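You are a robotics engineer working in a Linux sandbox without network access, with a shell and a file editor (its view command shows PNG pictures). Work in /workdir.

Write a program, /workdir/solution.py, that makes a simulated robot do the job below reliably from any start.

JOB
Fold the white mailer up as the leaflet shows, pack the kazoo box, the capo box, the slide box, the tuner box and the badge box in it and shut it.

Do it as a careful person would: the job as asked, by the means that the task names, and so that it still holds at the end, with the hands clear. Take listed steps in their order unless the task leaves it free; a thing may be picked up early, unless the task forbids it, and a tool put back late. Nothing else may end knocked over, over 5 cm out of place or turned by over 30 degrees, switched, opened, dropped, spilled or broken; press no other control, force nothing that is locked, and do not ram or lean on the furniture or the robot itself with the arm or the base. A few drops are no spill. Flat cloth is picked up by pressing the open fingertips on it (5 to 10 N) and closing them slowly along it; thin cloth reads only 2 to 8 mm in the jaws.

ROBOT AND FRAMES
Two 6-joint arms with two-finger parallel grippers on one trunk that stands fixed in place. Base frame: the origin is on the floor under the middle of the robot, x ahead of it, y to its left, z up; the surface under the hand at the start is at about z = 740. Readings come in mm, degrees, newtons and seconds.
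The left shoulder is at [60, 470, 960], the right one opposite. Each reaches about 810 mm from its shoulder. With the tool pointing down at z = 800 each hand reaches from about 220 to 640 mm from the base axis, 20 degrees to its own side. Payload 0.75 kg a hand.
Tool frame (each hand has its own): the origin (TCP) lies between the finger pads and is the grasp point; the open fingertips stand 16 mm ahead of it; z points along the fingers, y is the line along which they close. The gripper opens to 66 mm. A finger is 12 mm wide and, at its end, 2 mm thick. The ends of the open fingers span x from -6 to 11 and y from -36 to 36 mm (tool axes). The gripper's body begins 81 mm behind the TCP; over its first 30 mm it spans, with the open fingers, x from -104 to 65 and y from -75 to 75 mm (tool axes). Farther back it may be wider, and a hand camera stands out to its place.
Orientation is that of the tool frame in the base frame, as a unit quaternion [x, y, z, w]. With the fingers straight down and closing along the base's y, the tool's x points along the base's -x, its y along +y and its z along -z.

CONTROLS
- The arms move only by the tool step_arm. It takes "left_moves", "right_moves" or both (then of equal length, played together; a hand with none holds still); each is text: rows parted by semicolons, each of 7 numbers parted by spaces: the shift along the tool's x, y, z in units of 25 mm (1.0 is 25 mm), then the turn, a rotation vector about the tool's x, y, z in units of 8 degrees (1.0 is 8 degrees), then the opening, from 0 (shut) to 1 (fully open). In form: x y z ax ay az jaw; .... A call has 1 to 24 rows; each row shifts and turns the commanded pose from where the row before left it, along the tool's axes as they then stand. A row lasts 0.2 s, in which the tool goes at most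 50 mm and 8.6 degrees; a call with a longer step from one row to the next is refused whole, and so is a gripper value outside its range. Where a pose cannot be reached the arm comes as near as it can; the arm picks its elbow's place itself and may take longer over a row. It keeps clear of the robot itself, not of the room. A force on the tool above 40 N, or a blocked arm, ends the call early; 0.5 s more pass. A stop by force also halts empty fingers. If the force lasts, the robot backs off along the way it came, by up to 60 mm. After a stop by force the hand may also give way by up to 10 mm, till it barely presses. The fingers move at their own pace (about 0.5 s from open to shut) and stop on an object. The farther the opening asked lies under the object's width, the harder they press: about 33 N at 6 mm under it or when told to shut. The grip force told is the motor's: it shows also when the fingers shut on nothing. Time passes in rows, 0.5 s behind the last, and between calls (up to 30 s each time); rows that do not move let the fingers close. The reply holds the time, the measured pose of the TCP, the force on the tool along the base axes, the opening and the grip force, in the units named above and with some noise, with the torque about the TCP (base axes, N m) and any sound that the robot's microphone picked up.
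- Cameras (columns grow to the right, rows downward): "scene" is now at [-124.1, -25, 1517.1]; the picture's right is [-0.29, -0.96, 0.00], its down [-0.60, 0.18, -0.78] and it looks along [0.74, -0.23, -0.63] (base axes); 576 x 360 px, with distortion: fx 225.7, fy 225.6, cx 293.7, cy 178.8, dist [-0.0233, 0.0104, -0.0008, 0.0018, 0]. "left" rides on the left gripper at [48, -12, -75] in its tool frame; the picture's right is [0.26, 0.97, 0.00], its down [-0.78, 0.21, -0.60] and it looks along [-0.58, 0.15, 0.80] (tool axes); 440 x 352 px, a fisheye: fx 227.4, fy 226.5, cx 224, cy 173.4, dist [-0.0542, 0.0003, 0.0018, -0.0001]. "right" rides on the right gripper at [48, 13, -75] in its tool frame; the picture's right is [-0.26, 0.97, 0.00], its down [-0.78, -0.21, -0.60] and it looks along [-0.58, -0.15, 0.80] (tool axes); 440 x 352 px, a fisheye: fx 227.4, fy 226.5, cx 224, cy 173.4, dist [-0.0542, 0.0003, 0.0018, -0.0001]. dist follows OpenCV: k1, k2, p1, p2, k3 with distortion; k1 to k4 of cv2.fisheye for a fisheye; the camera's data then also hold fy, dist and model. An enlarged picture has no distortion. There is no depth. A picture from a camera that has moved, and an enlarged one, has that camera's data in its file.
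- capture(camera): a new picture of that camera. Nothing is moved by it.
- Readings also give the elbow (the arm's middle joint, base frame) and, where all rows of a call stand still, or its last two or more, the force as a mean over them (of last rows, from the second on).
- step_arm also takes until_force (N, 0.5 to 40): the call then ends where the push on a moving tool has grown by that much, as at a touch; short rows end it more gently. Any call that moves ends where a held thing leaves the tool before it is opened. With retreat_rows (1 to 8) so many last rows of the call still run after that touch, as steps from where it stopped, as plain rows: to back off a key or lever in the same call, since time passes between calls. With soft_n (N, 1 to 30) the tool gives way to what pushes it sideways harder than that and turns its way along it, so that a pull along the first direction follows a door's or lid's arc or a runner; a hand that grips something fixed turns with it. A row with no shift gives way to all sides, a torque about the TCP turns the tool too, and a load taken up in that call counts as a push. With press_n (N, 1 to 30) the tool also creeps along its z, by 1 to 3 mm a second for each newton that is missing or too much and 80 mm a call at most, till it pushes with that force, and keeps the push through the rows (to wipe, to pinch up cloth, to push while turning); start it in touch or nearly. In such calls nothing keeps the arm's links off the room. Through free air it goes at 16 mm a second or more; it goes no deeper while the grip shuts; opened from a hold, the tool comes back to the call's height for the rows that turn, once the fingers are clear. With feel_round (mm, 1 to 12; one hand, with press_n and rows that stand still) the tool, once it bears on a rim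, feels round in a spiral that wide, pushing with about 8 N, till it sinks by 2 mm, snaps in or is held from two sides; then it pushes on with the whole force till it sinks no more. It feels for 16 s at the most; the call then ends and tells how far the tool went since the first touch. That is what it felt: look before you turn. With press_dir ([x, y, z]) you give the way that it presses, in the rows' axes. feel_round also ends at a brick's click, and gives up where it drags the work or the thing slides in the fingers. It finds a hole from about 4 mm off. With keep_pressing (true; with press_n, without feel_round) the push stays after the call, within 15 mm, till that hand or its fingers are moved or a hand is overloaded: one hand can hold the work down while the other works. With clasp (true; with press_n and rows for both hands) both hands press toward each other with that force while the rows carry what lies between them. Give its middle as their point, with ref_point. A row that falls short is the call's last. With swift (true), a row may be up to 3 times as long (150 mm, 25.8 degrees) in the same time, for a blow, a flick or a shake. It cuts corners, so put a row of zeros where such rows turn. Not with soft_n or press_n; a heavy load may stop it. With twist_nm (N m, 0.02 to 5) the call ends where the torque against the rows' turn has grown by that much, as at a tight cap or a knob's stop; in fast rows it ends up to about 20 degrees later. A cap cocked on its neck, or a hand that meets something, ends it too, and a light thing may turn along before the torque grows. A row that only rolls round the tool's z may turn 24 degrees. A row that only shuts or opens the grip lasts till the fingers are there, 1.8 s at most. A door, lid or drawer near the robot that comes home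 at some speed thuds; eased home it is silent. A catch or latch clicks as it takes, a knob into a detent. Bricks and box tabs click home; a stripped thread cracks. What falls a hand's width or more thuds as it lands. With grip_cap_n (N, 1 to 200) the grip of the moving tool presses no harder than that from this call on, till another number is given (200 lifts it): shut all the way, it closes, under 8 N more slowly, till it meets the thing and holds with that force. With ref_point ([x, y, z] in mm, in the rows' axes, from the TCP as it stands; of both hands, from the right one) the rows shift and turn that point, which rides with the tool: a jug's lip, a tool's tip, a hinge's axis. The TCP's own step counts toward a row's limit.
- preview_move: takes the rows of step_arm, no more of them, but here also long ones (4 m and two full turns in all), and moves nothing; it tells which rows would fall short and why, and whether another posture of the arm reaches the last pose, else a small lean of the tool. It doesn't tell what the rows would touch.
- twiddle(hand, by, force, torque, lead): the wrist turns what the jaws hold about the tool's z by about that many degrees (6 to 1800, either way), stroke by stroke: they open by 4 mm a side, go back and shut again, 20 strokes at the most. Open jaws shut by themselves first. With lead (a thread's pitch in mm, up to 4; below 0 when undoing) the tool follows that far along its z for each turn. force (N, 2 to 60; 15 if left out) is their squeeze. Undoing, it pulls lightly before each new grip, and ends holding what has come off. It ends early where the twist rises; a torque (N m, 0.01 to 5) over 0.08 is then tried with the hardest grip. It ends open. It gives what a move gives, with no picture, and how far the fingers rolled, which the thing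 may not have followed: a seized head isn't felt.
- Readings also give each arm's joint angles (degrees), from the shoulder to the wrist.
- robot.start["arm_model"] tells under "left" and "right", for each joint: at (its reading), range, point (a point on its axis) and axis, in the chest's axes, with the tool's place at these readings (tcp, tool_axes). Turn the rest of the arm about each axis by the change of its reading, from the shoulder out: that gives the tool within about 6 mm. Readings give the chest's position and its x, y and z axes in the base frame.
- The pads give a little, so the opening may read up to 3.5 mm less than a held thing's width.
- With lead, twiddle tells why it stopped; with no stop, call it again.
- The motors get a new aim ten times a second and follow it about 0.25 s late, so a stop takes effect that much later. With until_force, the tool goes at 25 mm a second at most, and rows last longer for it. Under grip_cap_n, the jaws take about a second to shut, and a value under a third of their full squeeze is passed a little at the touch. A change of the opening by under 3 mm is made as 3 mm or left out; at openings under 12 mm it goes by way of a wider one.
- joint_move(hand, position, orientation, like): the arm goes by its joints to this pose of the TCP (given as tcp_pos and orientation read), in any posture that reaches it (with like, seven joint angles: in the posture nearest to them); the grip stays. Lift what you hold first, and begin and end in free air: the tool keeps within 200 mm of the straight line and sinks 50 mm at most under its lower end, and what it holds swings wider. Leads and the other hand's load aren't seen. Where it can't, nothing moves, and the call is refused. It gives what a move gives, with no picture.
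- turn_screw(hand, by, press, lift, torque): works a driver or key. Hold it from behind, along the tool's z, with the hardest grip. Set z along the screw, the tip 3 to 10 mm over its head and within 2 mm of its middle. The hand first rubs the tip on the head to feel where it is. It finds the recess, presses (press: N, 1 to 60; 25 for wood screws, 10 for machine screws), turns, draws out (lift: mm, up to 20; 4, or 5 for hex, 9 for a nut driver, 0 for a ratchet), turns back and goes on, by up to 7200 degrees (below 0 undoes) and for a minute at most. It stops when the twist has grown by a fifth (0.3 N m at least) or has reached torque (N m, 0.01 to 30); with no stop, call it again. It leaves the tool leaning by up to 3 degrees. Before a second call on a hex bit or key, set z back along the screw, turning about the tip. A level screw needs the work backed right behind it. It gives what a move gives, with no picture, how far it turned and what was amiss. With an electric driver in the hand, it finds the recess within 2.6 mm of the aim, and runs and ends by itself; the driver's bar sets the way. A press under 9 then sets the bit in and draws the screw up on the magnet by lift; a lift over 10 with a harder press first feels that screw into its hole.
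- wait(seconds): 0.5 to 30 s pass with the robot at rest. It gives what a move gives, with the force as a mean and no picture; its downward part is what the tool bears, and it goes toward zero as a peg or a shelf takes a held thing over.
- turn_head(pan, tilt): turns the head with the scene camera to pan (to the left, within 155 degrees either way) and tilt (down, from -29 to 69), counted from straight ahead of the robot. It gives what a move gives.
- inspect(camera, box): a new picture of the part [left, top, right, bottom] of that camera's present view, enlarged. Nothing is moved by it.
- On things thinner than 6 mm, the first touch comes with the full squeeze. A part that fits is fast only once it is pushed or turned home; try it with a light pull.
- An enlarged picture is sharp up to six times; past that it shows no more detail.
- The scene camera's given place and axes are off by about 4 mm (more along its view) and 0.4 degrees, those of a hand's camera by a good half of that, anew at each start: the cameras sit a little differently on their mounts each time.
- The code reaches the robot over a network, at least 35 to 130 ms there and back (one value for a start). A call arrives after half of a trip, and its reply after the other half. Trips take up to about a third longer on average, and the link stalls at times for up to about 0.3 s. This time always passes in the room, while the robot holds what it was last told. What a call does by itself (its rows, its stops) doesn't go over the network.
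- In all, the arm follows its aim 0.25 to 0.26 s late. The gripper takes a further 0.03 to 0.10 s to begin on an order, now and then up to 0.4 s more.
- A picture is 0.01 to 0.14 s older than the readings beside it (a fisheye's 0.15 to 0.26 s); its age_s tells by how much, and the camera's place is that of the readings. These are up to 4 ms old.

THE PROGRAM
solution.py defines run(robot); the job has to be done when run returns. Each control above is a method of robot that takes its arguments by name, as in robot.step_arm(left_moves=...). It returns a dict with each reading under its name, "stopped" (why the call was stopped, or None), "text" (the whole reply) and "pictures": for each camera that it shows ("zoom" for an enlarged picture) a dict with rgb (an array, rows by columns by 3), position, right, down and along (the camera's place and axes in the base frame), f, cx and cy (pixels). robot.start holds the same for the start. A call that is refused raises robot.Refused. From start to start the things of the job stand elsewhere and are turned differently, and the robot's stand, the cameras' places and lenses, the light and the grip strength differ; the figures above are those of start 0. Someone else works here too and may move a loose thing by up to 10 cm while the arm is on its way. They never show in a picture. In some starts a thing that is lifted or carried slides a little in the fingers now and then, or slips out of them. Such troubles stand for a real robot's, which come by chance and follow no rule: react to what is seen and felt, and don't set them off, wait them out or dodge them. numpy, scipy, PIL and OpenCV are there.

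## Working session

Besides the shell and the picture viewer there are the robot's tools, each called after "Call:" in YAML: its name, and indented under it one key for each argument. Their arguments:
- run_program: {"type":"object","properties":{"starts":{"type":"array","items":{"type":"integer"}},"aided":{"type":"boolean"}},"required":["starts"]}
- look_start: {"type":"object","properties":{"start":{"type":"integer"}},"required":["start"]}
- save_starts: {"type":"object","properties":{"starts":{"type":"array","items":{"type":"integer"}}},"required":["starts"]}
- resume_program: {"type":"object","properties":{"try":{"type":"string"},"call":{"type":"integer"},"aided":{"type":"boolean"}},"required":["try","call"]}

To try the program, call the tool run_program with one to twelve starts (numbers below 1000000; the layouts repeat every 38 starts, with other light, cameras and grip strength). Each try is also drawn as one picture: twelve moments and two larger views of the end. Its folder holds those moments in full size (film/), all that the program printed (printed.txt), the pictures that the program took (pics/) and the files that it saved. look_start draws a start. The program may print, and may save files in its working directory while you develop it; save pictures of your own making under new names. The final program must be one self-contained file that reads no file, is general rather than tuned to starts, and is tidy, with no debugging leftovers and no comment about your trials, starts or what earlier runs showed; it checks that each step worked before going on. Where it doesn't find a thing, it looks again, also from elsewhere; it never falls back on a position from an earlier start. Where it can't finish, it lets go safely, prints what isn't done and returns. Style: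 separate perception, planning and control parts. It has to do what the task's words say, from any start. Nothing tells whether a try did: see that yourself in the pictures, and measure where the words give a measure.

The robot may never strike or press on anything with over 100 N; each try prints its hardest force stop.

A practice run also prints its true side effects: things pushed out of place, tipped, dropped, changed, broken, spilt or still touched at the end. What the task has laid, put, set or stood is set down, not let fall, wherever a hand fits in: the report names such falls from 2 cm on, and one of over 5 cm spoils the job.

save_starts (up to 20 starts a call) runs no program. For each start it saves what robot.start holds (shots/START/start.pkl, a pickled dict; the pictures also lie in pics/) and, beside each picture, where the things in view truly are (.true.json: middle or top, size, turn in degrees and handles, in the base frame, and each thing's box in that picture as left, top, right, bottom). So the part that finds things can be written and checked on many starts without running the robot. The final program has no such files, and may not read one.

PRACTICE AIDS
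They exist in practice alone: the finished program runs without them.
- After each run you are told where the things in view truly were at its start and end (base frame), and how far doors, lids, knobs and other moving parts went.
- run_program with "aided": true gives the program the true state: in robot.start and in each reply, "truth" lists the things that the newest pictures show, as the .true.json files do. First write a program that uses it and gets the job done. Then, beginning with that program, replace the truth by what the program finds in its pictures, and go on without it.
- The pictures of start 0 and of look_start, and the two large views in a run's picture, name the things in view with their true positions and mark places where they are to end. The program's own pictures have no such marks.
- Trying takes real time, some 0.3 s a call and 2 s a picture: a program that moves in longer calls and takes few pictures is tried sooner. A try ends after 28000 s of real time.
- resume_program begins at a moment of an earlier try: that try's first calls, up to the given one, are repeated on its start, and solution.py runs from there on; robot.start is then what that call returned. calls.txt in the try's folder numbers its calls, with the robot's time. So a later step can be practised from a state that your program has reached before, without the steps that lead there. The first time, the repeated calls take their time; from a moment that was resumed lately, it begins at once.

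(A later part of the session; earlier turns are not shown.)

```bash
cd /workdir; cat src/g2_folding.py
```

```text
# ======================================================================================================
# The job: folding and closing the mailer
# ======================================================================================================

class Folding(Workshop):
    """The steps that work on the card. Each ends with a look, and raises Setback if it achieved nothing."""

    def bound(self, stroke):
        return stroke.bind(self.kinematics(), self.room, self.mailer.pose)

    def confirm(self, name, at_least):
        if self.mailer.bend(name) < at_least:
            raise Setback(f'the {name} stands at {self.mailer.bend(name):.0f} degrees only')

    # ---- moving the whole mailer

    def move_mailer(self, move):
        self.park(LEFT)
        (self.drag if isinstance(move.stroke, Drag) else self.carry)(move.stroke)
        self.expect(place=move.place, slack=25)
        self.look_well()

    def drag(self, stroke):
        rig, first, last = self.rig, stroke.stations[0], stroke.stations[-1]
        self.reach(RIGHT, stroke.at(first, 80), 0)
        rig.line(RIGHT, stroke.at(first, 10))
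        rig.settle(RIGHT)
        rig.line(RIGHT, stroke.at(first, 1), step=4)
        rig.bear(RIGHT, 9)
        rig.grip(RIGHT, 0, rows=2)
        rig.line(RIGHT, *[stroke.at(moved, 1) for moved in stroke.stations], step=6)
        rig.bear(RIGHT, 0)
        rig.line(RIGHT, stroke.at(last, 80))

    def take_wall(self, stroke, opening):
        self.reach(RIGHT, shift(z=65) @ stroke.at(), opening)
        self.rig.line(RIGHT, shift(z=30) @ stroke.at())
        self.rig.settle(RIGHT)
        self.rig.line(RIGHT, stroke.at(), step=8)
        self.rig.grip(RIGHT, 0, FULL_SQUEEZE, rows=6)

    def carry(self, stroke):
        rig = self.rig
        self.take_wall(stroke, 44)
        rig.line(RIGHT, *[stroke.at(moved=moved) for moved in stroke.stations], angle=3)
        rig.settle(RIGHT)
        rig.grip(RIGHT, 36)
        rig.line(RIGHT, shift(z=65) @ stroke.at(moved=stroke.stations[-1]))

    # ---- side walls, wings, tuck flap and the top of the front wall

    def fold(self, name):
        """One stroke of the straddling fingers, which leaves the panel some degrees higher."""
        rig, crease, angle = self.rig, CREASES[name], self.mailer.bend(name)
        self.park(LEFT)
        stroke = self.bound(Straddle(crease, angle))
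        press = self.land(stroke, 28 if stroke.flat else 23 if stroke.lifting else 19)
        path = stroke.clear_path()
        if stroke.lifting:
            rig.bear(RIGHT, press, stroke.pad(FULL_OPENING - 5), (7 if stroke.flat else 5) * stroke.inward())
            rig.grip(RIGHT, 45, crease.squeeze, rows=3 if crease.squeeze > 8 else 7)
        with contextlib.suppress(Setback):
            rig.follow(RIGHT, [stroke.at(*step) for step in path], path[:, 1] - (12 if stroke.lifting else 1),
                       grip_cap_n=crease.squeeze if stroke.lifting else 30)
        rig.bear(RIGHT, 0.7 * press, stroke.pad(FULL_OPENING))
        path = stroke.way_back(path, rig.goal(RIGHT), rig.opening(RIGHT))
        rig.follow(RIGHT, [stroke.at(*step) for step in path], path[:, 1])
        rig.bear(RIGHT, 0)
        rig.line(RIGHT, stroke.at(5, z=6, back=2), stroke.at(5, z=100, back=4), opening=FULL_OPENING)
        self.expect({name: self.mailer.angles[name] + crease.gain(angle)})
        self.look_well()
        if name.startswith('far') and norm((rig.goal(RIGHT) - stroke.at())[:3, 3]) < 130:
            self.look_from_hand(name, angle)
        self.confirm(name, min(angle + 2, crease.enough))

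    def land(self, stroke, force):
        """Sets the fingers down astride the panel and pins the card with the inner one. Returns the push for that."""
        rig = self.rig
        lean, back = stroke.LANDING_LEAN if stroke.flat else 0, 0 if stroke.lifting else 10
        self.reach(RIGHT, stroke.at(lean, z=95, back=back), FULL_OPENING)
        rig.line(RIGHT, stroke.at(lean, z=stroke.edge(stroke.angle)[1] + (18 if stroke.flat else 12), back=back))
        rig.settle(RIGHT)
        if not stroke.lifting:
            rig.line(RIGHT, stroke.at(z=9, back=back), stroke.at(z=9), step=5)
        rig.line(RIGHT, shift(z=2.5) @ (stroke.on_outer_finger(lean) if stroke.flat else stroke.at()), step=4)
        rise, push = rig.touch_down(RIGHT, force, stroke.pad(FULL_OPENING))
        if abs(rise) > 8:
            raise Setback('the fingers did not come down where the table should be')
        stroke.base = shift(z=2.5 + rise) @ stroke.base
        if stroke.flat:
            stroke.start_at(self.level(stroke))
        return push

    def level(self, stroke):
        """Rocks the hand on its outer finger till the inner one bears and the outer one begins to rise."""
        pads, heights = stroke.pad(FULL_OPENING) * [[1, 1, 1], [1, -1, 1]], []
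        for lean in span(stroke.LANDING_LEAN, 3, 0.5):
            self.rig.follow(RIGHT, [stroke.on_outer_finger(lean)])
            inner, outer = apply(self.rig.pose(RIGHT), pads)[:, 2]
            if len(heights) > 1 and outer > np.median(heights[-3:]) + 0.25 and inner - outer < CARD + 1.5:
                break
            heights.append(outer)
        return lean

    # ---- ears

    def fold_ear(self, name):
        rig = self.rig
        self.park(LEFT)
        stroke = self.bound(EarRoll(*name.split()[:2], self.mailer.angles))
        rest = rest_angle(stroke.OVERBEND)
        self.reach(RIGHT, stroke.at(stroke.angle, -55), 30)
        rig.line(RIGHT, stroke.at(stroke.angle, -14))
        rig.settle(RIGHT)
        rig.line(RIGHT, stroke.at(stroke.angle), step=8)
        rig.grip(RIGHT, 0, 15, rows=5)
        rig.follow(RIGHT, [stroke.at(a) for a in np.r_[span(stroke.angle, stroke.OVERBEND, 4), span(stroke.OVERBEND, rest, 6)]])
        rig.grip(RIGHT, 24)
        rig.line(RIGHT, stroke.at(rest, -55), step=10)
        self.expect({name: rest - 6})
        self.look_well()
        self.confirm(name, EAR_FOLDED)

    # ---- the double front wall

    def roll_front_wall(self):
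        rig = self.rig
        task = task_for('front wall', self.mailer.angles)
        way = task.ways[task.way_merits(self.kinematics(), self.room, self.mailer.place[None]).argmax()]
        grip, roll, tuck = (self.bound(stroke) for stroke in way)
        self.travel(LEFT, roll.at(*roll.approach[0]), 0)
        self.take_wall(grip, 53)
        rig.bear(RIGHT, 8)
        rig.grip(RIGHT, 0, rows=2)
        rig.line(LEFT, *[roll.at(*step) for step in roll.approach[1:]])
        rig.settle(LEFT)
        steps = roll.fine_steps(roll.approach[-1:] + roll.lift)
        rig.follow_both({LEFT: [roll.at(*step) for step in steps], RIGHT: [grip.at(moved=roll.moved(step[2])) for step in steps]})
        slid = roll.moved(1)
        self.expect({'front wall': 70}, place_of(grip.base @ slid), 10)
        self.look()
        self.confirm('front wall', 30)
        rig.follow(RIGHT, [grip.at(angle, moved=slid) for angle in np.linspace(grip.angle, 92, 8)])
        rig.line(LEFT, *[roll.at(*step) for step in roll.erect], step=5)
        if roll.turn_in:
            rig.bear(LEFT, 5)
            rig.line(LEFT, *[roll.at(*step) for step in roll.turn_in], step=5)
        rig.bear(RIGHT, 0)
        rig.grip(RIGHT, 46)
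        rig.line(RIGHT, grip.at(92, -70, slid))
        self.expect({**AGENDA['front wall'], 'wall top': 92, 'inner wall': 25}, slack=10)
        self.look()
        self.confirm('front wall', 75)
        tuck.rebase(self.mailer.pose)
        self.tuck_in(tuck, [roll.at(*step) for step in roll.leave])

    def tuck_in(self, stroke, way_out=()):
        """Takes the inner wall over from the left hand, which then leaves, and draws it home."""
        rig = self.rig
        self.travel(RIGHT, stroke.at(*stroke.HOVER[0]), FULL_OPENING)
        rig.line(RIGHT, stroke.at(*stroke.HOVER[1]), step=10)
        rig.settle(RIGHT)
        rig.line(RIGHT, *[stroke.at(*step) for step in stroke.LAND], step=4)
        if way_out:
            rig.bear(LEFT, 0)
            rig.line(LEFT, *way_out, step=10)
        steps = np.vstack([np.linspace(a, b, 5)[1:] for a, b in zip(stroke.DRAW, stroke.DRAW[1:])])
        rig.follow(RIGHT, [stroke.at(*step) for step in steps], steps[:, 3], grip_cap_n=FULL_SQUEEZE)
        rig.grip(RIGHT, 0, rows=4)
        for _ in range(3):
            if rig.clicks < TABS:
                self.seat_tabs(stroke)
        rig.line(RIGHT, stroke.astride(12, 14), opening=30)
        rig.line(RIGHT, stroke.astride(20, 14), opening=FULL_OPENING)
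        rig.grip(RIGHT, FULL_OPENING, rows=2)
        rig.line(RIGHT, stroke.astride(20, 100))
        self.park(LEFT)
        self.expect(AGENDA['latch' if rig.clicks >= TABS else 'front wall'], slack=10)
        self.look_well()
        self.confirm('front wall', 80)

    def seat_tabs(self, stroke):
        """Holds the double wall lightly shut with the right hand, and presses on its top with the left."""
        rig = self.rig
        rig.line(RIGHT, stroke.astride(12, 14), opening=30)
        rig.line(RIGHT, stroke.astride(10, 11), step=2)
        rig.settle(RIGHT)
        rig.grip(RIGHT, 0, FULL_SQUEEZE, rows=6)
        rig.follow(RIGHT, [stroke.wedged(lean) for lean in (0, 0, 0, *span(0, 20, 2))], grip_cap_n=8)
        self.expect(AGENDA['front wall'], slack=15)
        self.look()
        above, *down = self.bound(TopPress()).keys()
        self.travel(LEFT, above, 0)
        rig.line(LEFT, down[0], step=8)
        rig.settle(LEFT)
        rig.line(LEFT, down[1], step=3)
        for force in (8, 14, 20, 26):
            if rig.clicks < TABS:
                rig.bear(LEFT, force)
                rig.grip(LEFT, 0, rows=2)
        rig.bear(LEFT, 0)
        rig.line(LEFT, down[0], above, step=8)

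    def latch(self):
        self.park(LEFT)
        self.tuck_in(self.bound(TuckIn()))
        if self.rig.clicks < TABS:
            raise Setback('the tabs of the front wall did not click')

    # ---- back wall and lid

    def raise_back_wall(self):
        """With the tray held down, sets the back ears square and creases the back wall against them."""
        rig = self.rig
        clamp = self.bound(Clamp())
        self.park(RIGHT)
        self.reach(LEFT, clamp.at(-70, 30), 34)
        rig.line(LEFT, clamp.at(-12, 10))
        rig.settle(LEFT)
        rig.line(LEFT, clamp.at(20), step=6)
        rig.grip(LEFT, 0, FULL_SQUEEZE, rows=5)
        rig.bear(LEFT, 12)
        rig.grip(LEFT, 0, rows=2)
        self.expect(slack=5)
        self.look()
        for side in SIDES:
            if self.mailer.angles[f'{side} back ear'] < EAR_SQUARE:
                self.flatten_ear(side)
        self.lift_lid()
        rig.bear(LEFT, 0)
        rig.grip(LEFT, 22)
        rig.line(LEFT, clamp.at(-25, 35), clamp.at(-40, 120))
        self.park(LEFT, RIGHT)
        self.expect(slack=5)
        self.look_well()
        self.confirm('back wall', BACK_WALL_CREASED)

    def flatten_ear(self, side):
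        rig = self.rig
        stroke = self.bound(EarFlatten(side, self.mailer.angles[f'{side} back ear']))
        self.travel(RIGHT, stroke.at(stroke.angle - 16, 70), 0)
        rig.line(RIGHT, stroke.at(stroke.angle - 16), step=10)
        rig.settle(RIGHT)
        rig.follow(RIGHT, [stroke.at(a) for a in np.r_[span(stroke.angle - 10, stroke.OVERBEND, 8), span(stroke.OVERBEND, 85, 12)]]
                   + [stroke.at(85, up) for up in (10, 25, 45, 70)])
        self.expect({stroke.name: 90})

    def lift_lid(self):
        rig = self.rig
        stroke = self.bound(LidLift(self.mailer.angles))
        self.travel(RIGHT, stroke.at(stroke.start, -55), 34)
        rig.line(RIGHT, stroke.at(stroke.start, -12), step=10)
        rig.settle(RIGHT)
        rig.line(RIGHT, stroke.at(stroke.start), step=8)
        rig.grip(RIGHT, 0, 15, rows=5)
        for first, last in ((stroke.start, 45), (45, 80), (80, stroke.TOP)):
            rig.follow(RIGHT, [stroke.at(angle) for angle in span(first, last, 2.5)])
            rig.settle(RIGHT, 1)
        rig.follow(RIGHT, [stroke.at(angle) for angle in span(stroke.TOP, stroke.RELEASE, 3)])
        rig.grip(RIGHT, 27)
        rig.line(RIGHT, stroke.at(stroke.RELEASE, -50), step=10)
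        self.expect({'back wall': 30, 'lid': 0, 'flap': stroke.flap - 4})

    def close_lid(self):
        """Takes up the closing at the stage that the lid is found in."""
        push, tuck, angles = self.bound(LidPush()), self.bound(FlapTuck()), self.mailer.angles
        if angles['lid'] < LID_STUCK:
            self.swing_lid(push, tuck)
            self.tuck_flap(push, tuck)
        else:
            self.park(RIGHT)
            self.reach(LEFT, tuck.point(-150, 110), 0)
            if angles['flap'] < FLAP_TUCKED:
                return self.reopen_lid(tuck)
        self.press_lid(tuck)

    def swing_lid(self, push, tuck):
        """Brings the lid most of the way over, and ends with the tray between the two hands."""
        rig = self.rig
        approach, sweep = push.plan(self.mailer.angles['back wall'], self.mailer.angles['lid'])
        self.travel(LEFT, tuck.point(-150, 110), 0)
        self.reach(RIGHT, approach[0], 0)
        rig.line(LEFT, tuck.point(-108, 30), step=10)
        rig.settle(LEFT)
        rig.line(LEFT, tuck.point(-94, 30), step=4)
        rig.line(RIGHT, *approach[1:])
        rig.settle(RIGHT)
        self.expect({'back wall': 52, 'lid': 45}, slack=6)
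        for part in sweep:
            rig.line(RIGHT, *part, step=8, angle=4)
            rig.settle(RIGHT, 1)
        openings = span(0, FULL_OPENING, 8)
        rig.follow(RIGHT, [push.at(*push.LOWER[-1], opening=opening) for opening in openings], openings)
        rig.line(RIGHT, *[shift(*back * push.base[:3, 1]) @ push.astride(60) for back in (5, -5)], step=4, angle=3)
        push.felt_at(rig.pose(RIGHT))
        tuck.felt_at(rig.pose(LEFT))
        rig.line(RIGHT, push.astride(60))
        self.expect({'back wall': 90, 'lid': 60}, slack=6)
        self.look()
        self.confirm('lid', 51)

    def tuck_flap(self, push, tuck):
        rig, (lid, flap, distance) = self.rig, tuck.STEER[0]
        first = min(self.mailer.angles['flap'], 75) - 10
        rig.line(LEFT, tuck.point(-150, 50), tuck.at(lid, first, 70, 30), tuck.at(lid, first, distance, 12), step=10)
        rig.settle(LEFT)
        rig.line(LEFT, *[tuck.at(lid, angle, distance) for angle in span(first, flap, 15)], step=3)
        rig.settle(LEFT, 1)
        self.expect({'back wall': 52, 'lid': 45}, slack=8)
        for step in tuck.STEER[1:]:
            rig.lines({RIGHT: push.astride(step[0] + 4), LEFT: tuck.at(*step)}, 2.5)
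        rig.line(LEFT, tuck.point(-115, 85), tuck.point(-105, 112), step=10)

    def press_lid(self, tuck):
        rig = self.rig
        rig.line(LEFT, tuck.point(-58, 108), step=10)
        rig.settle(LEFT, 1)
        rig.line(LEFT, tuck.point(-58, 52), step=3)
        rig.grip(LEFT, 0, rows=2)
        rig.line(LEFT, tuck.point(-70, 130))
        if rig.goal(RIGHT)[2, 3] < TABLE + 120:
            rig.line(RIGHT, shift(z=70) @ rig.goal(RIGHT) @ shift(z=-12))
        self.park(LEFT, RIGHT)
        self.expect(AGENDA['lid'], slack=8)
        self.look_well()
        self.confirm('lid', LID_SHUT)

    def reopen_lid(self, tuck):
        """Lifts the lid by a tuck flap that has stayed outside."""
        rig = self.rig
        rig.line(LEFT, tuck.point(-175, 45), tuck.point(-135, 24), tuck.point(-100, 24), step=8)
        rig.line(LEFT, tuck.point(-98, 90), tuck.point(-70, 150), tuck.point(-50, 175), tuck.point(-150, 175), step=6)
        self.park(LEFT)
        self.expect({'back wall': 52, 'lid': 48}, slack=15)
        self.look_well()
```

```bash
cd /workdir; cat src/e2_strokes.py
```

```text
# ======================================================================================================
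# Planning: the strokes of the hands, in the mailer's frame
# ======================================================================================================

AMPLE = 12.0        # leeway beyond which a place or variant is no better
LID_CREASED = 20


def leaning(angle, toward):
    """A finger direction that is turned from straight down toward a level direction."""
    return toward * sind(angle) - Z * cosd(angle)


class Stroke:
    """One hand's way of doing one thing to the mailer. It has variants, of which the first are preferred."""
    hand, variants = RIGHT, [1, -1]
    base, variant, arm = np.eye(4), None, None

    def keys(self):
        """Poses that outline the stroke."""
        raise NotImplementedError

    def merits(self, arms, room, poses):
        """The leeway of each variant for each pose of the mailer."""
        self.base, paths = np.eye(4), []
        for self.variant in self.variants:
            paths.append(self.keys())
        paths = np.array(paths)
        grazing = apply(paths, HAND_CORNERS)[..., 2].min((1, 2)) < 2
        leeway = in_batches(lambda some: ease(arms[self.hand], room, some[:, None, None] @ paths), poses, 200)
        return np.minimum(leeway, AMPLE) - 100 * grazing - 0.4 * np.arange(len(paths)) / 2

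    def bind(self, arms, room, pose):
        """Picks the best variant, and from now on gives poses in the base frame."""
        merits = self.merits(arms, room, pose[None])[0]
        self.base, self.variant, self.arm = pose, self.variants[merits.argmax()], arms[self.hand]
        return self


class Straddle(Stroke):
    """One finger pins the card inside a hinge while the other takes the panel by its edge and folds it.

    A low panel is lifted by leaning the hand with the edge stuck to the outer finger; a steep one is pushed over.
    The path is a list of (lean, opening). In a section across the hinge, u runs inward from it.
    """
    variants = [(sign, roll) for roll in (0, 8, -8, 16, -16, 24, -24) for sign in (1, -1)]
    FLAT, STEEP, LANDING_LEAN = 7, 43, -6.5

    def __init__(self, crease, angle):
        self.hinge, self.length, self.angle = hinge_frame(crease.panel), crease.length, angle
        self.flat, self.lifting = angle < self.FLAT, angle < self.STEEP
        if self.flat:
            self.variants = self.variants[:6]
        self.pin = min(64 + self.edge(angle)[0], self.length + 9)
        if self.lifting:
            self.pin = min(self.pin - 2.5, crease.widest_pin)
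            self.path = self.lifting_path(crease.first_lean if self.flat else crease.lean)
        else:
            self.path = self.pushing_path(crease.overbend)

    def edge(self, angle, face=-1):
        """The section point of the panel's free edge, on its outer (-1) or inner (1) face."""
        return np.array([-self.length * cosd(angle) + face * CARD / 2 * sind(angle),
                         CARD / 2 + self.length * sind(angle) + face * CARD / 2 * cosd(angle)])

    def lifting_path(self, last_lean):
        lean = np.arange(0, last_lean + 0.1, 1.5)
        height = max(self.length * sind(self.angle) - CARD, 0)
        u, z = self.pin + height * sind(lean), CARD / 2 + height * cosd(lean)
        along = z * sind(lean) - u * cosd(lean)
        opening = np.sqrt(np.maximum(along ** 2 - u ** 2 - z ** 2 + self.length ** 2, 0)) - along - 0.087 * height
        return list(zip(lean, np.minimum(opening, FULL_OPENING)))

    def pushing_path(self, last_angle):
        path, pin, radius = [], np.array([self.pin, CARD]), min(0.62 * self.length, 0.75 * self.pin)

        def from_finger(point, lean):
            return (point - pin) @ [-cosd(lean), sind(lean)], (point - pin) @ [sind(lean), cosd(lean)]

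        def gap(angle, lean):
            across, up = from_finger(self.edge(angle, 1), lean)
            return across + 0.087 * up

        for angle in np.arange(self.angle, last_angle + 0.1, 3.0):
            outward = -np.array([sind(angle), cosd(angle)])
            touch = np.array([-radius * cosd(angle), CARD / 2 + radius * sind(angle)]) + CARD / 2 * outward - pin
            lean = np.clip(min((angle - max(self.angle, 60)) * 0.8, atand(touch[1], -touch[0])), 0, 46)
            while angle > 120 and gap(angle, lean) < 2 and lean < 46:
                lean += 0.5
            if angle > 120 and gap(angle, lean) < 0:
                break
            across, up = from_finger(self.edge(angle), lean)
            opening = across - 0.087 * max(up, 0) if angle - lean < 95 else (
                (CARD / 2 - outward @ [self.pin, CARD / 2]) / (outward @ [-cosd(lean), sind(lean)]))
            path.append((lean, min(opening, FULL_OPENING)))
        return path

    def pad(self, opening):
        """The part of the inner finger that bears on the card."""
        sign, roll = self.variant
        return fingertip(sign, opening) - 6 * np.sign(roll) * X

    def at(self, lean=0.0, opening=FULL_OPENING, z=1.0, back=0.0):
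        sign, roll = self.variant
        R = pointing(np.zeros(3), leaning(lean, -X), sign * X)[:3, :3] @ spin(1, roll)
        return self.base @ self.hinge @ frame(R, np.array([self.pin - back, 0, z]) - R @ self.pad(opening))

    def inward(self):
        return (self.base @ self.hinge)[:3, 0]

    def on_outer_finger(self, lean):
        return self.at(lean, z=max(-2 - FULL_OPENING * sind(lean), 1))

    def start_at(self, lean):
        """Makes the path begin at the lean at which both fingers were felt to bear."""
        self.path = [(a + lean + 1.5, opening) for a, opening in self.path]

    def clear_path(self):
        """The path, as far as the arm can follow it and the gripper's body stays off the table."""
        poses = np.array([self.at(*step) for step in self.path])
        clear = (apply(poses, HAND_CORNERS)[..., 2].min(1) > TABLE + 5) & (joint_leeway(joint_path(self.arm, poses)) > -1)
        clear[:4] = True
        return np.array(self.path)[np.logical_and.accumulate(clear)]

    def way_back(self, path, pose, opening):
        """From where the hand has got to on the path, to the open hand nearly upright."""
        lean = atand(-self.inward() @ pose[:3, 2], -pose[2, 2])
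        if self.lifting:
            steps = [(lean, d) for d in np.arange(min(opening, 65), FULL_OPENING, 3)]
            steps += [(a, FULL_OPENING) for a in np.arange(lean, 5, -5)]
        else:
            steps = [(lean, opening)] + [(a, d) for a, d in path[::-2] if d > opening]
        return np.array([(min(a, 45 + d / 8), d) for a, d in steps + [(steps[-1][0], FULL_OPENING)]])

    def keys(self):
        steps = [step for step in self.path if step[0] < 47]
        first = self.LANDING_LEAN if self.flat else 0
        return [self.at(first, z=85), self.at(first, z=4)] + [self.at(*steps[i]) for i in (len(steps) // 3, 2 * len(steps) // 3, -1)]


class EarRoll(Stroke):
    """Pinches an ear from above and swings it far in, past where it is to rest."""
    OVERBEND, RADIUS, DEPTH, WALL = 158, 42, 13, 83

    def __init__(self, side, end, angles):
        self.name, self.wall, self.side, self.end = f'{side} {end} ear', f'{side} wall', SIDES[side], -1 if end == 'front' else 1
        self.angle = angles[self.name]
        held = np.array([self.side * (156.8 - self.DEPTH / 2), self.end * (EAR_Y + self.RADIUS), CARD / 2])
        drawn = apply(folded(self.name, angles), held) - apply(folded(self.name, {**angles, self.wall: self.WALL}), held)
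        self.drawn = shift(*drawn[:2])

    def at(self, angle, depth=DEPTH):
        point = np.array([self.side * (156.8 - depth), self.end * (EAR_Y + self.RADIUS), CARD / 2])
        return (self.base @ self.drawn @ folded(self.name, {self.wall: self.WALL, self.name: angle})
                @ pointing(point, -self.side * X, self.variant * Z))

    def keys(self):
        return [self.at(self.angle, -50)] + [self.at(a) for a in np.linspace(self.angle, self.OVERBEND, 5)]


class WallGrip(Stroke):
    """Pinches a side wall from above, to hold or to move the whole mailer."""
    variants = [(sign, lean) for lean in (0, 15, -15, 30, -30) for sign in (1, -1)]
    DEPTH = 23

    def __init__(self, side, y, angle, stations, last_angle=None):
        self.name, self.side, self.y, self.angle = f'{side} wall', SIDES[side], y, angle
        self.stations, self.last_angle = stations, last_angle or angle

    def at(self, angle=None, depth=DEPTH, moved=np.eye(4)):
        sign, lean = self.variant
        point = np.array([self.side * (SIDE_X + SIDE_LENGTH - depth), self.y, CARD / 2])
        return (self.base @ moved @ folded(self.name, {self.name: self.angle if angle is None else angle})
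                @ pointing(point, -self.side * X * cosd(lean) - Y * sind(lean), sign * Z))

    def keeps_off(self, card):
        """Drops the variants in which the hand's body would touch the card, and tells whether any are left."""
        clear = []
        for self.variant in self.variants:
            if (card.query(apply(self.at(), HAND_SPHERES[:, :3]))[0] > HAND_SPHERES[:, 3]).all():
                clear.append(self.variant)
        self.variants = clear
        return bool(clear)

    def keys(self):
        last = self.at(self.last_angle, moved=self.stations[-1])
        return [shift(z=65) @ self.at(), *(self.at(moved=moved) for moved in self.stations), last, shift(z=65) @ last]


class Drag(Stroke):
    """Slides the flat blank with shut fingertips pressed on its base."""
    variants = [(heading, lean) for lean in (0, 25, -25) for heading in (0, 90, 180, 270)]

    def __init__(self, stations):
        self.stations = stations

    def at(self, moved, z):
        heading, lean = self.variant
        R = spin(2, heading)
        return self.base @ moved @ pointing(np.array([0, 70, z]), leaning(lean, R @ X), R @ Y)

    def keys(self):
        return [self.at(self.stations[0], 80), self.at(self.stations[-1], 80)] + [self.at(moved, 4) for moved in self.stations]


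class FrontRoll(Stroke):
    """The shut left fingers get under the creased end, lift the front wall and push the inner wall over it.

    Meanwhile the right hand may slide the tray toward the left arm. Steps are (u, z, share of the slide).
    """
    hand, variants = LEFT, [1]
    ALONG, LEAN = 72, 33

    def __init__(self, curl, slide):
        self.slide = slide
        if curl > 55:       # rolled before and sprung back: the front wall only has to be held upright
            self.approach = [(-135, 100, 0), (-115, 40, 0), (-80, 30, 0)]
            self.lift = [(-60, 32, 0.3), (-45, 34, 0.6), (-30, 37, 0.9), (-20, 40, 1)]
            self.erect, self.turn_in, self.leave = [(-4, 42, 1)], [], [(-30, 50, 1), (-60, 120, 1)]
            return
        end_u, end_z = -53 - 61 * cosd(curl), CARD / 2 + 61 * sind(curl)
        touch = min(end_u - 5 + (end_z - 11.3) * 0.445, -100)
        self.approach = [(-135, 100, 0), (-130, 40, 0), (touch - 15, 9, 0)]
        self.lift = [(touch + 3, 9, 0), (touch + 11, 22, 0)] + self.arc(22, 82)
        self.erect, self.turn_in = self.arc(92, 102) + self.over(135, 155), self.over(165, 215)
        self.leave = [(15, 72, 1), (-60, 120, 1)]

    @staticmethod
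    def arc(first, last):
        angle = np.arange(first, last + 1, 10)
        radius = np.interp(angle, [20, 35, 50, 75, 100], [92, 83, 78, 78, 86])
        return list(zip(-radius * cosd(angle), CARD / 2 + radius * sind(angle), np.interp(angle, [32, 62, 82], [0, 0.6, 1])))

    @staticmethod
    def over(first, last):
        return [(3 - 40 * cosd(a) - 4 * sind(a), 57 + 40 * sind(a) - 4 * cosd(a), 1) for a in range(first, last + 1, 10)]

    def fine_steps(self, steps):
        return np.vstack([np.linspace(a, b, int(norm(np.subtract(a, b) * [1, 1, self.slide]) / 5) + 2)[1:]
                          for a, b in zip(steps, steps[1:])])

    def moved(self, share):
        return shift(y=-self.slide * share)

    def at(self, u, z, share):
        return (self.base @ self.moved(share) @ hinge_frame('front wall')
                @ pointing(np.array([u, -self.ALONG, z]), leaning(self.LEAN, X), Y))

    def keys(self):
        return [self.at(*step) for step in self.approach + self.lift[3::2] + (self.turn_in[1::2] or self.erect)]


class TopPress(FrontRoll):
    """The shut left fingertips press on top of the double wall, which drives its tabs into their slots."""
    ALONG, PATH = 88, [(-40, 115, 0), (8, 74, 0), (9, 60, 0)]

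    def __init__(self):
        super().__init__(0, 0)

    def keys(self):
        return [self.at(*step) for step in self.PATH]


class TuckIn(Stroke):
    """Straddles the front wall and draws the inner wall down against it. Steps are (u, z, lean, opening)."""
    variants = [-1]
    ALONG = -50
    HOVER = [(65, 125, 25, 66), (42, 90, 25, 66)]
    LAND = [(48, 50, 25, 66), (47, 40, 25, 66), (44, 31, 22, 66)]
    DRAW = [(44, 31, 22, 66), (37, 21, 15, 54), (27, 13, 10, 36), (18, 10, 5, 20), (9, 10, 0, 9)]

    def __init__(self, slide=0):
        self.moved = shift(y=-slide)

    def at(self, u, z, lean, opening):
        return self.base @ self.moved @ hinge_frame('front wall') @ pointing(
            np.array([u, -self.ALONG, z]), leaning(lean, -X), self.variant * X, fingertip(self.variant, opening))

    def rebase(self, pose):
        self.base, self.moved = pose, np.eye(4)

    def astride(self, u, z, lean=0):
        return self.at(u, z, lean, -1)

    def wedged(self, lean):
        """The inner fingertip at the foot of the inner wall, and the outer finger against the top of the front wall."""
        return self.at(9, 11, lean, 9 * cosd(lean) + 44 * sind(lean))

    def keys(self):
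        return [self.at(*step) for step in self.HOVER + self.DRAW[::2]] + [self.astride(14, 100), self.wedged(20)]


class Clamp(Stroke):
    """The left hand holds the tray down by its near wall."""
    hand, variants = LEFT, [1]

    def at(self, depth, back=0):
        return self.base @ pointing(np.array([SIDE_X, -35 - back, 53.5 - depth]), leaning(42, Y), X)

    def keys(self):
        return [self.at(-70, 30), self.at(20), self.at(-40, 120)]


class EarFlatten(Stroke):
    """Sweeps a back ear flat against its side wall, so that it springs back to a right angle."""
    variants = [-1]
    OVERBEND = 184

    def __init__(self, side, angle):
        self.side, self.name, self.wall, self.angle = SIDES[side], f'{side} back ear', f'{side} wall', angle

    def at(self, angle, up=0):
        point = apply(folded(self.name, {self.wall: 89, self.name: angle}), [self.side * 156.8, EAR_Y + 40, -8])
        return self.base @ pointing(point + up * Z, leaning(15, -Y), self.variant * X, TIP - 18 * Z)

    def keys(self):
        return [self.at(self.angle - 16, 70)] + [self.at(a) for a in np.linspace(self.angle - 16, self.OVERBEND, 3)]


class LidLift(Stroke):
    """Pinches the tuck flap and swings the lid up by it, which creases the back wall."""
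    variants = [(sign, lean) for lean in (0, 15, 30, 40) for sign in (1, -1)]
    TOP, RELEASE = 95, 33

    def __init__(self, angles):
        self.flap, self.start = angles['flap'], angles['back wall']

    def at(self, angle, depth=18):
        sign, lean = self.variant
        angles = {'back wall': min(angle, 90), 'lid': max(angle - 90, 0), 'flap': self.flap - 12 * min(angle / 70, 1)}
        tension = folded('back wall', {'back wall': angle})[:3, 1] * 2 * min(angle / 20, 1)
        return self.base @ shift(*tension) @ folded('flap', angles) @ pointing(
            np.array([0, FLAP_Y + FLAP_LENGTH - depth, CARD / 2]), -X * sind(lean) - Y * cosd(lean), sign * Z)

    def keys(self):
        return [self.at(0, -55)] + [self.at(a) for a in (0, 25, 50, 65, 78, 90, self.TOP + 3)]


class LidPush(Stroke):
    """The right fingers push the lid over from behind; in the end they part, and one of them backs up the tray.

    Steps are (back wall angle, lid angle, distance along the lid, lean of the hand, distance off the lid).
    """
    ALONG, HEEL = 12, 38
    RAISE = [(35, 2, 145, 70), (50, 4, 145, 66), (62, 6, 140, 62), (80, 8, 120, 60)]
    BEND, LOWER = [(88, 14, 70, 58), (91, 28, 60, 45)], [(92, 50, 58, 25), (91, 60, 55, 20)]

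    def at(self, wall, lid, distance, lean, off=0, opening=0):
        point = apply(folded('lid', {'back wall': wall, 'lid': lid}), [self.ALONG, LID_Y + distance, -off])
        return self.base @ pointing(point, leaning(lean, -Y), self.variant * leaning(90 + lean, -Y),
                                    fingertip(self.variant, opening))

    def astride(self, lid):
        """The open hand with one fingertip on the lid and the other against the back wall."""
        distances = span(40, 70, 0.25)
        ahead = apply(folded('lid', {'back wall': 90, 'lid': lid}), grid([0], LID_Y + distances, [0])) - [0, BACK_Y + 2, self.HEEL]
        i = np.abs(norm(ahead) - FULL_OPENING - 1).argmin()
        return self.at(90, lid, distances[i], atand(ahead[i, 2], -ahead[i, 1]), opening=FULL_OPENING)

    def felt_at(self, pose):
        """Takes the back wall to be where the rear fingertip has met it."""
        heel = apply(inverse(self.base) @ pose, fingertip(-self.variant, FULL_OPENING))
        self.base = self.base @ shift(y=heel[1] - BACK_Y - 2)

    def plan(self, wall, lid):
        """The poses of the approach, and the parts of the sweep. A creased lid is pushed at its hinge first."""
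        if lid > LID_CREASED:
            wall = max(wall, 45)
            approach = [(wall, lid, 90, 60, 70), (wall, lid, 20, 60, 35), (wall, lid, 6, 60, 10)]
            sweep = [[(a, lid, 6, 60) for a in span(wall, 92, 10)], [(92, lid, 30, 45), *self.LOWER]]
        else:
            approach = [(wall, lid, 270, 70, 20), (wall, lid, 215, 70, 30), (wall, lid, 145, 70, 15)]
            sweep = [[step for step in self.RAISE if step[0] > min(wall + lid, 79)], self.BEND, self.LOWER]
        approach = [self.at(*step) for step in approach]
        return [shift(z=60) @ approach[0], *approach], [[self.at(*step) for step in part] for part in sweep]

    def keys(self):
        approach, sweep = self.plan(30, 0)
        return approach + [part[-1] for part in sweep] + [self.astride(60), self.astride(82), shift(z=70) @ self.astride(82)]


class FlapTuck(Stroke):
    """The shut left fingers back up the tray, steer the tuck flap in behind the front wall and press the lid home.

    Steps are (lid angle, flap angle, distance down the flap).
    """
    hand, variants = LEFT, [1]
    STEER = [(60, 110, 26), (68, 112, 25), (74, 116, 24), (78, 116, 21), (82, 100, 14)]

    def point(self, y, z):
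        return self.base @ pointing(np.array([LidPush.ALONG, y, z]), leaning(48, Y), X, TIP + 3 * X)

    def at(self, lid, flap, distance, off=0):
        point = apply(folded('flap', {'back wall': 90, 'lid': lid, 'flap': flap}), [LidPush.ALONG, FLAP_Y + distance, -off])
        return self.base @ pointing(point, leaning(52, Y), X, TIP + 3 * X)

    def felt_at(self, pose):
        """Takes the front wall to be where the fingertips have met it."""
        self.base = self.base @ shift(y=apply(inverse(self.base) @ pose, TIP + 3 * X)[1] - FRONT_Y + 2)

    def keys(self):
        return [self.point(-150, 110), self.point(-95, 30), self.point(-150, 50), self.at(60, 60, 26, 25),
                self.at(*self.STEER[0]), self.at(*self.STEER[-1]), self.point(-58, 53)]


class Packing(Stroke):
    """Stands for putting things anywhere in the tray."""

    def keys(self):
        return [self.base @ pointing(np.array([x, y, z]), -Z, self.variant * X)
                for x, y in ((-68, 5), (62, -32), (62, 38)) for z in (9, 85)]
```

```bash
cd /workdir; cat src/f_control.py src/c_mailer.py
```

```text
# ======================================================================================================
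# Control: moving the soft arms
# ======================================================================================================

class Arm:
    """What an arm is meant to do, and the command that makes its soft joints do it."""

    def __init__(self, hand, reply):
        self.hand = hand
        self.kinematics, self.camera_seat, self.camera_white = Kinematics(hand), np.eye(4), None
        self.opening = FULL_OPENING
        self.push, self.push_at = np.zeros(3), TIP
        self.rest_at(read_joints(reply, hand))
        self.sent = self.command(self.goal)

    def rest_at(self, q):
        self.goal, self.heading, self.trim = q, np.zeros(6), np.zeros(6)

    def command(self, q):
        """Leads the wanted posture by the joints' sag and dead band, and by the give that makes the push."""
        point = apply(tool_pose(self.hand, q), self.push_at)
        give = SAG * gravity_torques(self.hand, q) - joint_torques(self.hand, q, point, self.push) / STIFFNESS
        return q - give + self.heading * (DEAD_BAND + DEAD_BAND_PER_LOAD * np.abs(give)) + self.trim

    def advance(self, q):
        self.heading = np.clip(self.heading + (q - self.goal) / 0.12, -1, 1)
        self.goal = q
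        return self.command(q)

    def rows_needed(self, command):
        step = inverse(tool_pose(self.hand, self.sent)) @ tool_pose(self.hand, command)
        return int(max(norm(step[:3, 3]) / 46, norm(turn_vector(step)) / 8)) + 1

    def row(self, command, opening):
        step = inverse(tool_pose(self.hand, self.sent)) @ tool_pose(self.hand, command)
        self.sent, self.opening = command, float(np.clip(opening, 0, FULL_OPENING))
        return ' '.join(f'{v:.5f}' for v in (*step[:3, 3] / 25, *turn_vector(step) / 8, self.opening / FULL_OPENING))


class Rig:
    """The robot, moved in true poses."""
    ROWS_PER_CALL = 24

    def __init__(self, robot):
        self.robot, self.reply = robot, robot.start
        self.arms = {hand: Arm(hand, robot.start) for hand in SIDE}
        self.clicks = 0

    def call(self, name, **arguments):
        try:
            reply = getattr(self.robot, name)(**arguments)
        except self.robot.Refused as refusal:
            raise Setback(f'{name} was refused: {refusal}') from refusal
        if 'left_tcp_pos' in reply:
            self.reply = reply
        self.clicks += str(reply.get('heard') or '').count('click')
        return reply

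    def picture(self, camera, box=None):
        if box is None:
            return self.call('capture', camera=camera)['pictures'][camera]
        return self.call('inspect', camera=camera, box=[int(v) for v in box])['pictures']['zoom']

    def hand_shot(self, hand):
        """A picture from a hand's camera, with the camera's pose as calibrated."""
        shot = Shot(self.picture(hand))
        shot.pose = self.pose(hand) @ inverse(read_pose(self.reply, hand)) @ shot.pose @ self.arms[hand].camera_seat
        return shot

    def joints(self, hand):
        return read_joints(self.reply, hand)

    def pose(self, hand):
        return self.arms[hand].kinematics.pose(self.joints(hand))

    def goal(self, hand):
        return self.arms[hand].kinematics.pose(self.arms[hand].goal)

    def opening(self, hand):
        return self.reply[hand + '_opening']

    def anchor(self, hand):
        """Makes the robot's commanded pose known again, after a stop has changed it."""
        arm = self.arms[hand]
        arm.push = np.zeros(3)
        arm.rest_at(self.joints(hand))
        arm.sent = arm.command(arm.goal)
        pose = tool_pose(hand, arm.sent)
        try:
            self.call('joint_move', hand=hand, position=pose[:3, 3].tolist(), like=np.insert(arm.sent, 2, 0).tolist(),
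                      orientation=Rotation.from_matrix(pose[:3, :3]).as_quat().tolist())
        except Setback:
            arm.sent = arm.goal

    def play(self, paths, openings=None, **options):
        """Plays joint paths of one or both hands together; openings gives each hand's at every step."""
        count = max(len(path) for path in paths.values())
        paths = {hand: list(path) + [path[-1]] * (count - len(path)) for hand, path in paths.items()}
        openings = {hand: np.broadcast_to((openings or {}).get(hand, self.arms[hand].opening), count) for hand in paths}
        for hand, path in paths.items():
            if not (joint_leeway(np.array(path)) > -8).all() or np.abs(np.diff([self.arms[hand].goal, *path], axis=0)).max() > 90:
                raise Setback(f'the {hand} arm cannot follow the path')
        rows, steps = {hand: [] for hand in paths}, []
        for i in range(count):
            moves = {hand: (self.arms[hand].sent, self.arms[hand].advance(path[i])) for hand, path in paths.items()}
            parts = max(self.arms[hand].rows_needed(end) for hand, (_, end) in moves.items())
            for hand, (start, end) in moves.items():
                rows[hand] += [self.arms[hand].row(q, openings[hand][i]) for q in np.linspace(start, end, parts + 1)[1:]]
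            steps += [i] * parts
        for first in range(0, len(steps), self.ROWS_PER_CALL):
            moves = {hand + '_moves': ';'.join(rows[hand][first:first + self.ROWS_PER_CALL]) for hand in paths}
            reply = self.call('step_arm', **moves, **options)
            trouble = reply['stopped'] or ('out of reach' in reply['text'] and 'out of reach')
            if not trouble:
                continue
            pushes = {hand: self.arms[hand].push for hand in paths}
            for hand in paths:
                self.anchor(hand)
            if 'left the tool' not in trouble:
                raise Setback(trouble[:90])
            row = re.search(r'row (\d+)', trouble)
            done = min(steps[min(first + (int(row.group(1)) if row else 1), len(steps) - 1)], count - 1)
            for hand in paths:
                self.arms[hand].push = pushes[hand]
            return self.play({hand: path[done:] for hand, path in paths.items()},
                             {hand: values[done:] for hand, values in openings.items()}, **options)

    def follow(self, hand, poses, opening=None, **options):
        """One row for each pose."""
        self.play({hand: self.arms[hand].kinematics.joints(np.array(poses))},
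                  None if opening is None else {hand: opening}, **options)

    def follow_both(self, poses):
        self.play({hand: self.arms[hand].kinematics.joints(np.array(poses[hand])) for hand in poses})

    def line(self, hand, *goals, step=12, angle=6, opening=None):
        """Straight lines through the goals, at most step mm and angle degrees a row."""
        self.follow(hand, glide(self.goal(hand), goals, step, angle), opening)

    def lines(self, goals, step):
        """Both hands along straight lines, leaving and arriving together."""
        count = max(len(glide(self.goal(hand), [goal], step)) for hand, goal in goals.items())
        paths = {}
        for hand, goal in goals.items():
            arm = self.arms[hand]
            paths[hand] = np.linspace(arm.goal, arm.kinematics.joints(goal), count + 1)[1:]
        self.play(paths)

    def grip(self, hand, opening, force=None, rows=3):
        cap = {} if force is None else {'grip_cap_n': force}
        self.play({hand: [self.arms[hand].goal] * rows}, {hand: opening}, **cap)

    def bear(self, hand, force, at=TIP, sideways=0):
        """From the next move on, the hand presses down with this force."""
        self.arms[hand].push, self.arms[hand].push_at = sideways - force * Z, at

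    def touch_down(self, hand, force, at):
        """Presses down till the motors tell of this force, and takes the height reached for the goal.

        Returns how far that lies above the former goal, and the push that keeps up the force there.
        """
        arm, push = self.arms[hand], 0.0
        for _ in range(7):
            lack = force - self.reply[hand + '_contact_force'][2]
            if lack < 2.5:
                break
            push += min(0.8 * lack, 11)
            self.bear(hand, push, at)
            self.play({hand: [arm.goal]})
        tips = [fingertip(side, self.opening(hand)) for side in (1, -1)]
        rise = apply(self.pose(hand), tips)[:, 2].min() - apply(self.goal(hand), tips)[:, 2].min()
        arm.goal = arm.kinematics.joints(shift(z=rise) @ self.goal(hand))
        push = np.clip(push + rise / compliance(hand, arm.goal, at), force - 16, force + 3)
        self.bear(hand, push, at)
        return rise, push

    def settle(self, hand, tries=2):
        """Corrects what the joints still lack of their goal."""
        arm = self.arms[hand]
        for _ in range(tries):
            miss = inverse(self.goal(hand)) @ self.pose(hand)
            if norm(apply(miss, TIP) - TIP) < 1.2 and norm(turn_vector(miss)) < 0.6:
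                return
            lack = arm.goal - self.joints(hand)
            lack[np.abs(lack) < 0.06] = 0
            arm.trim = arm.trim + 0.7 * lack * (lack * arm.heading > 0.9 * np.abs(lack))
            arm.heading = np.where(lack != 0, np.sign(lack), arm.heading)
            self.play({hand: [arm.goal]})
# ======================================================================================================
# Models: the mailer and the things to pack
# ======================================================================================================
# The mailer's frame lies under the middle of its base; y runs from the front wall to the lid, and the
# "near" side wall is at +x. Panels are described where they lie in the flat blank.

CARD = 3.0
SIDE_X, EAR_Y, WING_X = 106.5, 88.2, 102.3
FRONT_Y, TOP_Y, INNER_Y, BACK_Y, LID_Y, FLAP_Y = -91.7, -144.7, -151.5, 91.6, 144.6, 317.6
SIDE_LENGTH, WING_LENGTH, FLAP_LENGTH, ROLL_LENGTH = 52.3, 44.1, 46.0, 58.0
SIDES = {'near': 1, 'far': -1}
TABS = 2


@dataclass
class Panel:
    parent: str
    hinge: tuple            # a point on the hinge
    outward: tuple          # from the parent into this panel
    outline: list


def mirrored(half):
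    return half + [(-x, y) for x, y in half[::-1]]


def make_panels():
    panels = {
        'base': Panel('', (0, 0), (0, 0), mirrored([(SIDE_X, FRONT_Y), (SIDE_X, BACK_Y)])),
        'front wall': Panel('base', (0, FRONT_Y), (0, -1), mirrored([(SIDE_X, FRONT_Y), (SIDE_X, TOP_Y)])),
        'wall top': Panel('front wall', (0, TOP_Y), (0, -1), mirrored([(102.8, TOP_Y), (102.8, INNER_Y)])),
        'inner wall': Panel('wall top', (0, INNER_Y), (0, -1), mirrored(
            [(102.6, INNER_Y), (99.7, -202.5), (76.2, -202.5), (73.3, -205.5), (43, -205.5), (40.3, -202.5)])),
        'back wall': Panel('base', (0, BACK_Y), (0, 1), mirrored([(106, BACK_Y), (106, LID_Y)])),
        'lid': Panel('back wall', (0, LID_Y), (0, 1), mirrored([(WING_X, LID_Y), (WING_X, FLAP_Y)])),
        'flap': Panel('lid', (0, FLAP_Y), (0, 1), mirrored([(96.6, FLAP_Y), (85, FLAP_Y + FLAP_LENGTH)]))}
    wall = [(SIDE_X, -EAR_Y), (SIDE_X + SIDE_LENGTH, -EAR_Y), (SIDE_X + SIDE_LENGTH, EAR_Y), (SIDE_X, EAR_Y)]
    ear = [(109.7, EAR_Y), (156.8, EAR_Y), (156.8, 128), (146.5, 147.8), (109.7, 147.8)]
    wing = [(WING_X, 151.5), (110, 153.5), (118, 159), (128, 169), (138, 184), (146.4, 201), (146.4, 294.5), (WING_X, 312.5)]
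    for side, s in SIDES.items():
        panels[f'{side} wall'] = Panel('base', (s * SIDE_X, 0), (s, 0), [(s * x, y) for x, y in wall])
        panels[f'{side} wing'] = Panel('lid', (s * WING_X, 245), (s, 0), [(s * x, y) for x, y in wing])
        for end, e in (('front', -1), ('back', 1)):
            panels[f'{side} {end} ear'] = Panel(f'{side} wall', (s * 133, e * EAR_Y), (0, e),
                                                [(s * x, e * y) for x, y in ear])
    return panels


PANELS = make_panels()
BLANK_OUTLINE = mirrored([
    (40.3, -202.5), (43, -205.5), (73.3, -205.5), (76.2, -202.5), (99.7, -202.5), (102.8, -146), (107, -146),
    (109.7, -147.8), (146.5, -147.8), (156.8, -128), (156.8, -88.7), (158.8, -88.7), (158.8, 88.7), (156.8, 88.7),
    (156.8, 128), (146.5, 147.8), (109.7, 147.8), (106, 145.5), (102.5, 145.5), (102.5, 151.5), (110, 153.5),
    (118, 159), (128, 169), (138, 184), (146, 201), (146, 294.5), (102.5, 312), (102.5, 318.5), (96.3, 319.5),
    (85, 363.5)])


def rim_samples(outline, step, shortest=12):
    """Points along the longer edges of a polygon in the plane z = 0, and the outward normals there."""
    corners = np.array(outline, float)
    sense = np.sign(cv2.contourArea(corners.astype(np.float32), oriented=True))
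    points, normals = [], []
    for a, b in zip(corners, np.roll(corners, -1, 0)):
        length, along = norm(b - a), unit(b - a)
        if length >= shortest:
            for s in span(3, length - 3, step):
                points.append([*(a + along * s), 0])
                normals.append([sense * along[1], -sense * along[0], 0])
    return np.array(points).reshape(-1, 3), np.array(normals).reshape(-1, 3)


def folded(name, angles):
    """Takes a panel's flat coordinates to the mailer's frame, with the hinges at the given angles."""
    panel = PANELS[name]
    if not panel.parent:
        return np.eye(4)
    (ox, oy), pivot, angle = panel.outward, np.array([*panel.hinge, CARD / 2]), angles.get(name, 0.0)
    R = spin(0, oy * angle) if oy else spin(1, -ox * angle)
    return folded(panel.parent, angles) @ frame(R, pivot - R @ pivot)


def lineage(name):
    """A panel and the panels that carry it."""
    return [name] + lineage(PANELS[name].parent) if name else []


def hinge_frame(name):
    """A frame under a hinge of the flat blank: x points inward, y along the hinge and z up."""
    inward = -np.array([*PANELS[name].outward, 0.0])
    return frame(np.stack([inward, np.cross(Z, inward), Z], 1), [*PANELS[name].hinge, 0])


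def face_samples(outline, step=14):
    corners = np.array(outline, np.float32)
    inside = [p for p in grid(*[span(low, high, step) for low, high in zip(corners.min(0), corners.max(0))])
              if cv2.pointPolygonTest(corners, tuple(p), True) > -1]
    return np.c_[np.vstack([corners, inside]), np.full(len(corners) + len(inside), CARD / 2)]


FACE_SAMPLES = {name: face_samples(panel.outline) for name, panel in PANELS.items()}


def shell(angles, rims_only=False):
    """Points all over the card, or along the panels' rims alone, in the mailer's frame."""
    return np.vstack([apply(folded(name, angles), rim_samples(panel.outline, 45, 6)[0] if rims_only
                            else FACE_SAMPLES[name]) for name, panel in PANELS.items()])


@dataclass
class Mailer:
    place: np.ndarray       # x, y, yaw
    angles: dict = field(default_factory=lambda: {name: 0.0 for name in PANELS if name != 'base'})

    @property
    def pose(self):
        return lying(self.place)

    def bend(self, name):
        """A hinge's angle; the two hinges that flank the narrow top of the front wall count as one."""
        return self.angles[name] + (self.angles['inner wall'] if name == 'wall top' else 0)


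def rest_angle(overbend):
    """The angle to which a hinge springs back."""
    return 0.56 * (overbend - 14)


@dataclass
class Item:
    name: str
    size: tuple
    tint: tuple
    slot: tuple             # where it goes in the mailer, its long side along y


ITEMS = [Item('kazoo box', (100, 28, 22), ((0.55, 0.45), (0.85, 1.3)), (-68, 5)),
         Item('capo box', (80, 40, 20), ((-0.36, 0.27), (-0.42, 0), (-1.2, 0.05)), (-4, 32)),
         Item('slide box', (66, 26, 24), ((0.22, -0.3), (0.36, -0.7)), (62, 38)),
         Item('tuner box', (46, 40, 22), ((0.82, 0.06), (1.4, 0.35)), (62, -32)),
         Item('badge box', (42, 42, 18), ((0.36, -0.05), (0.58, 0.03)), (-4, -38))]


@dataclass
class Box:
    """An item as it lies: the pose of the middle of its underside, and its length, width and height."""
    item: Item
    pose: np.ndarray
    size: np.ndarray

    def skin(self):
        return apply(self.pose, grid(*[span(-s / 2, s / 2, 7) for s in self.size[:2]], span(0, self.size[2], 12)))

    def distance_from(self, other):
        """How far its corners lie from those of another."""
        mine, theirs = (apply(box.pose, grid((-0.5, 0.5), (-0.5, 0.5), [0]) * box.size)[:, :2] for box in (self, other))
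        return norm(mine[:, None] - theirs).min(1).max()

    def turned_like(self, other):
        """The same box, described by whichever of its equal poses is nearest to another's."""
        poses = self.pose @ frame(spin(2, np.arange(0, 360, 90)))
        return Box(self.item, poses[norm(turn_vector(inverse(other.pose) @ poses)).argmin()], other.size)


BOARD_HEIGHT = 9.0
LEAFLET_FACE = np.array([(-210, -96, 0), (210, -96, 0), (210, 45, 265), (-210, 45, 265.0)])
```

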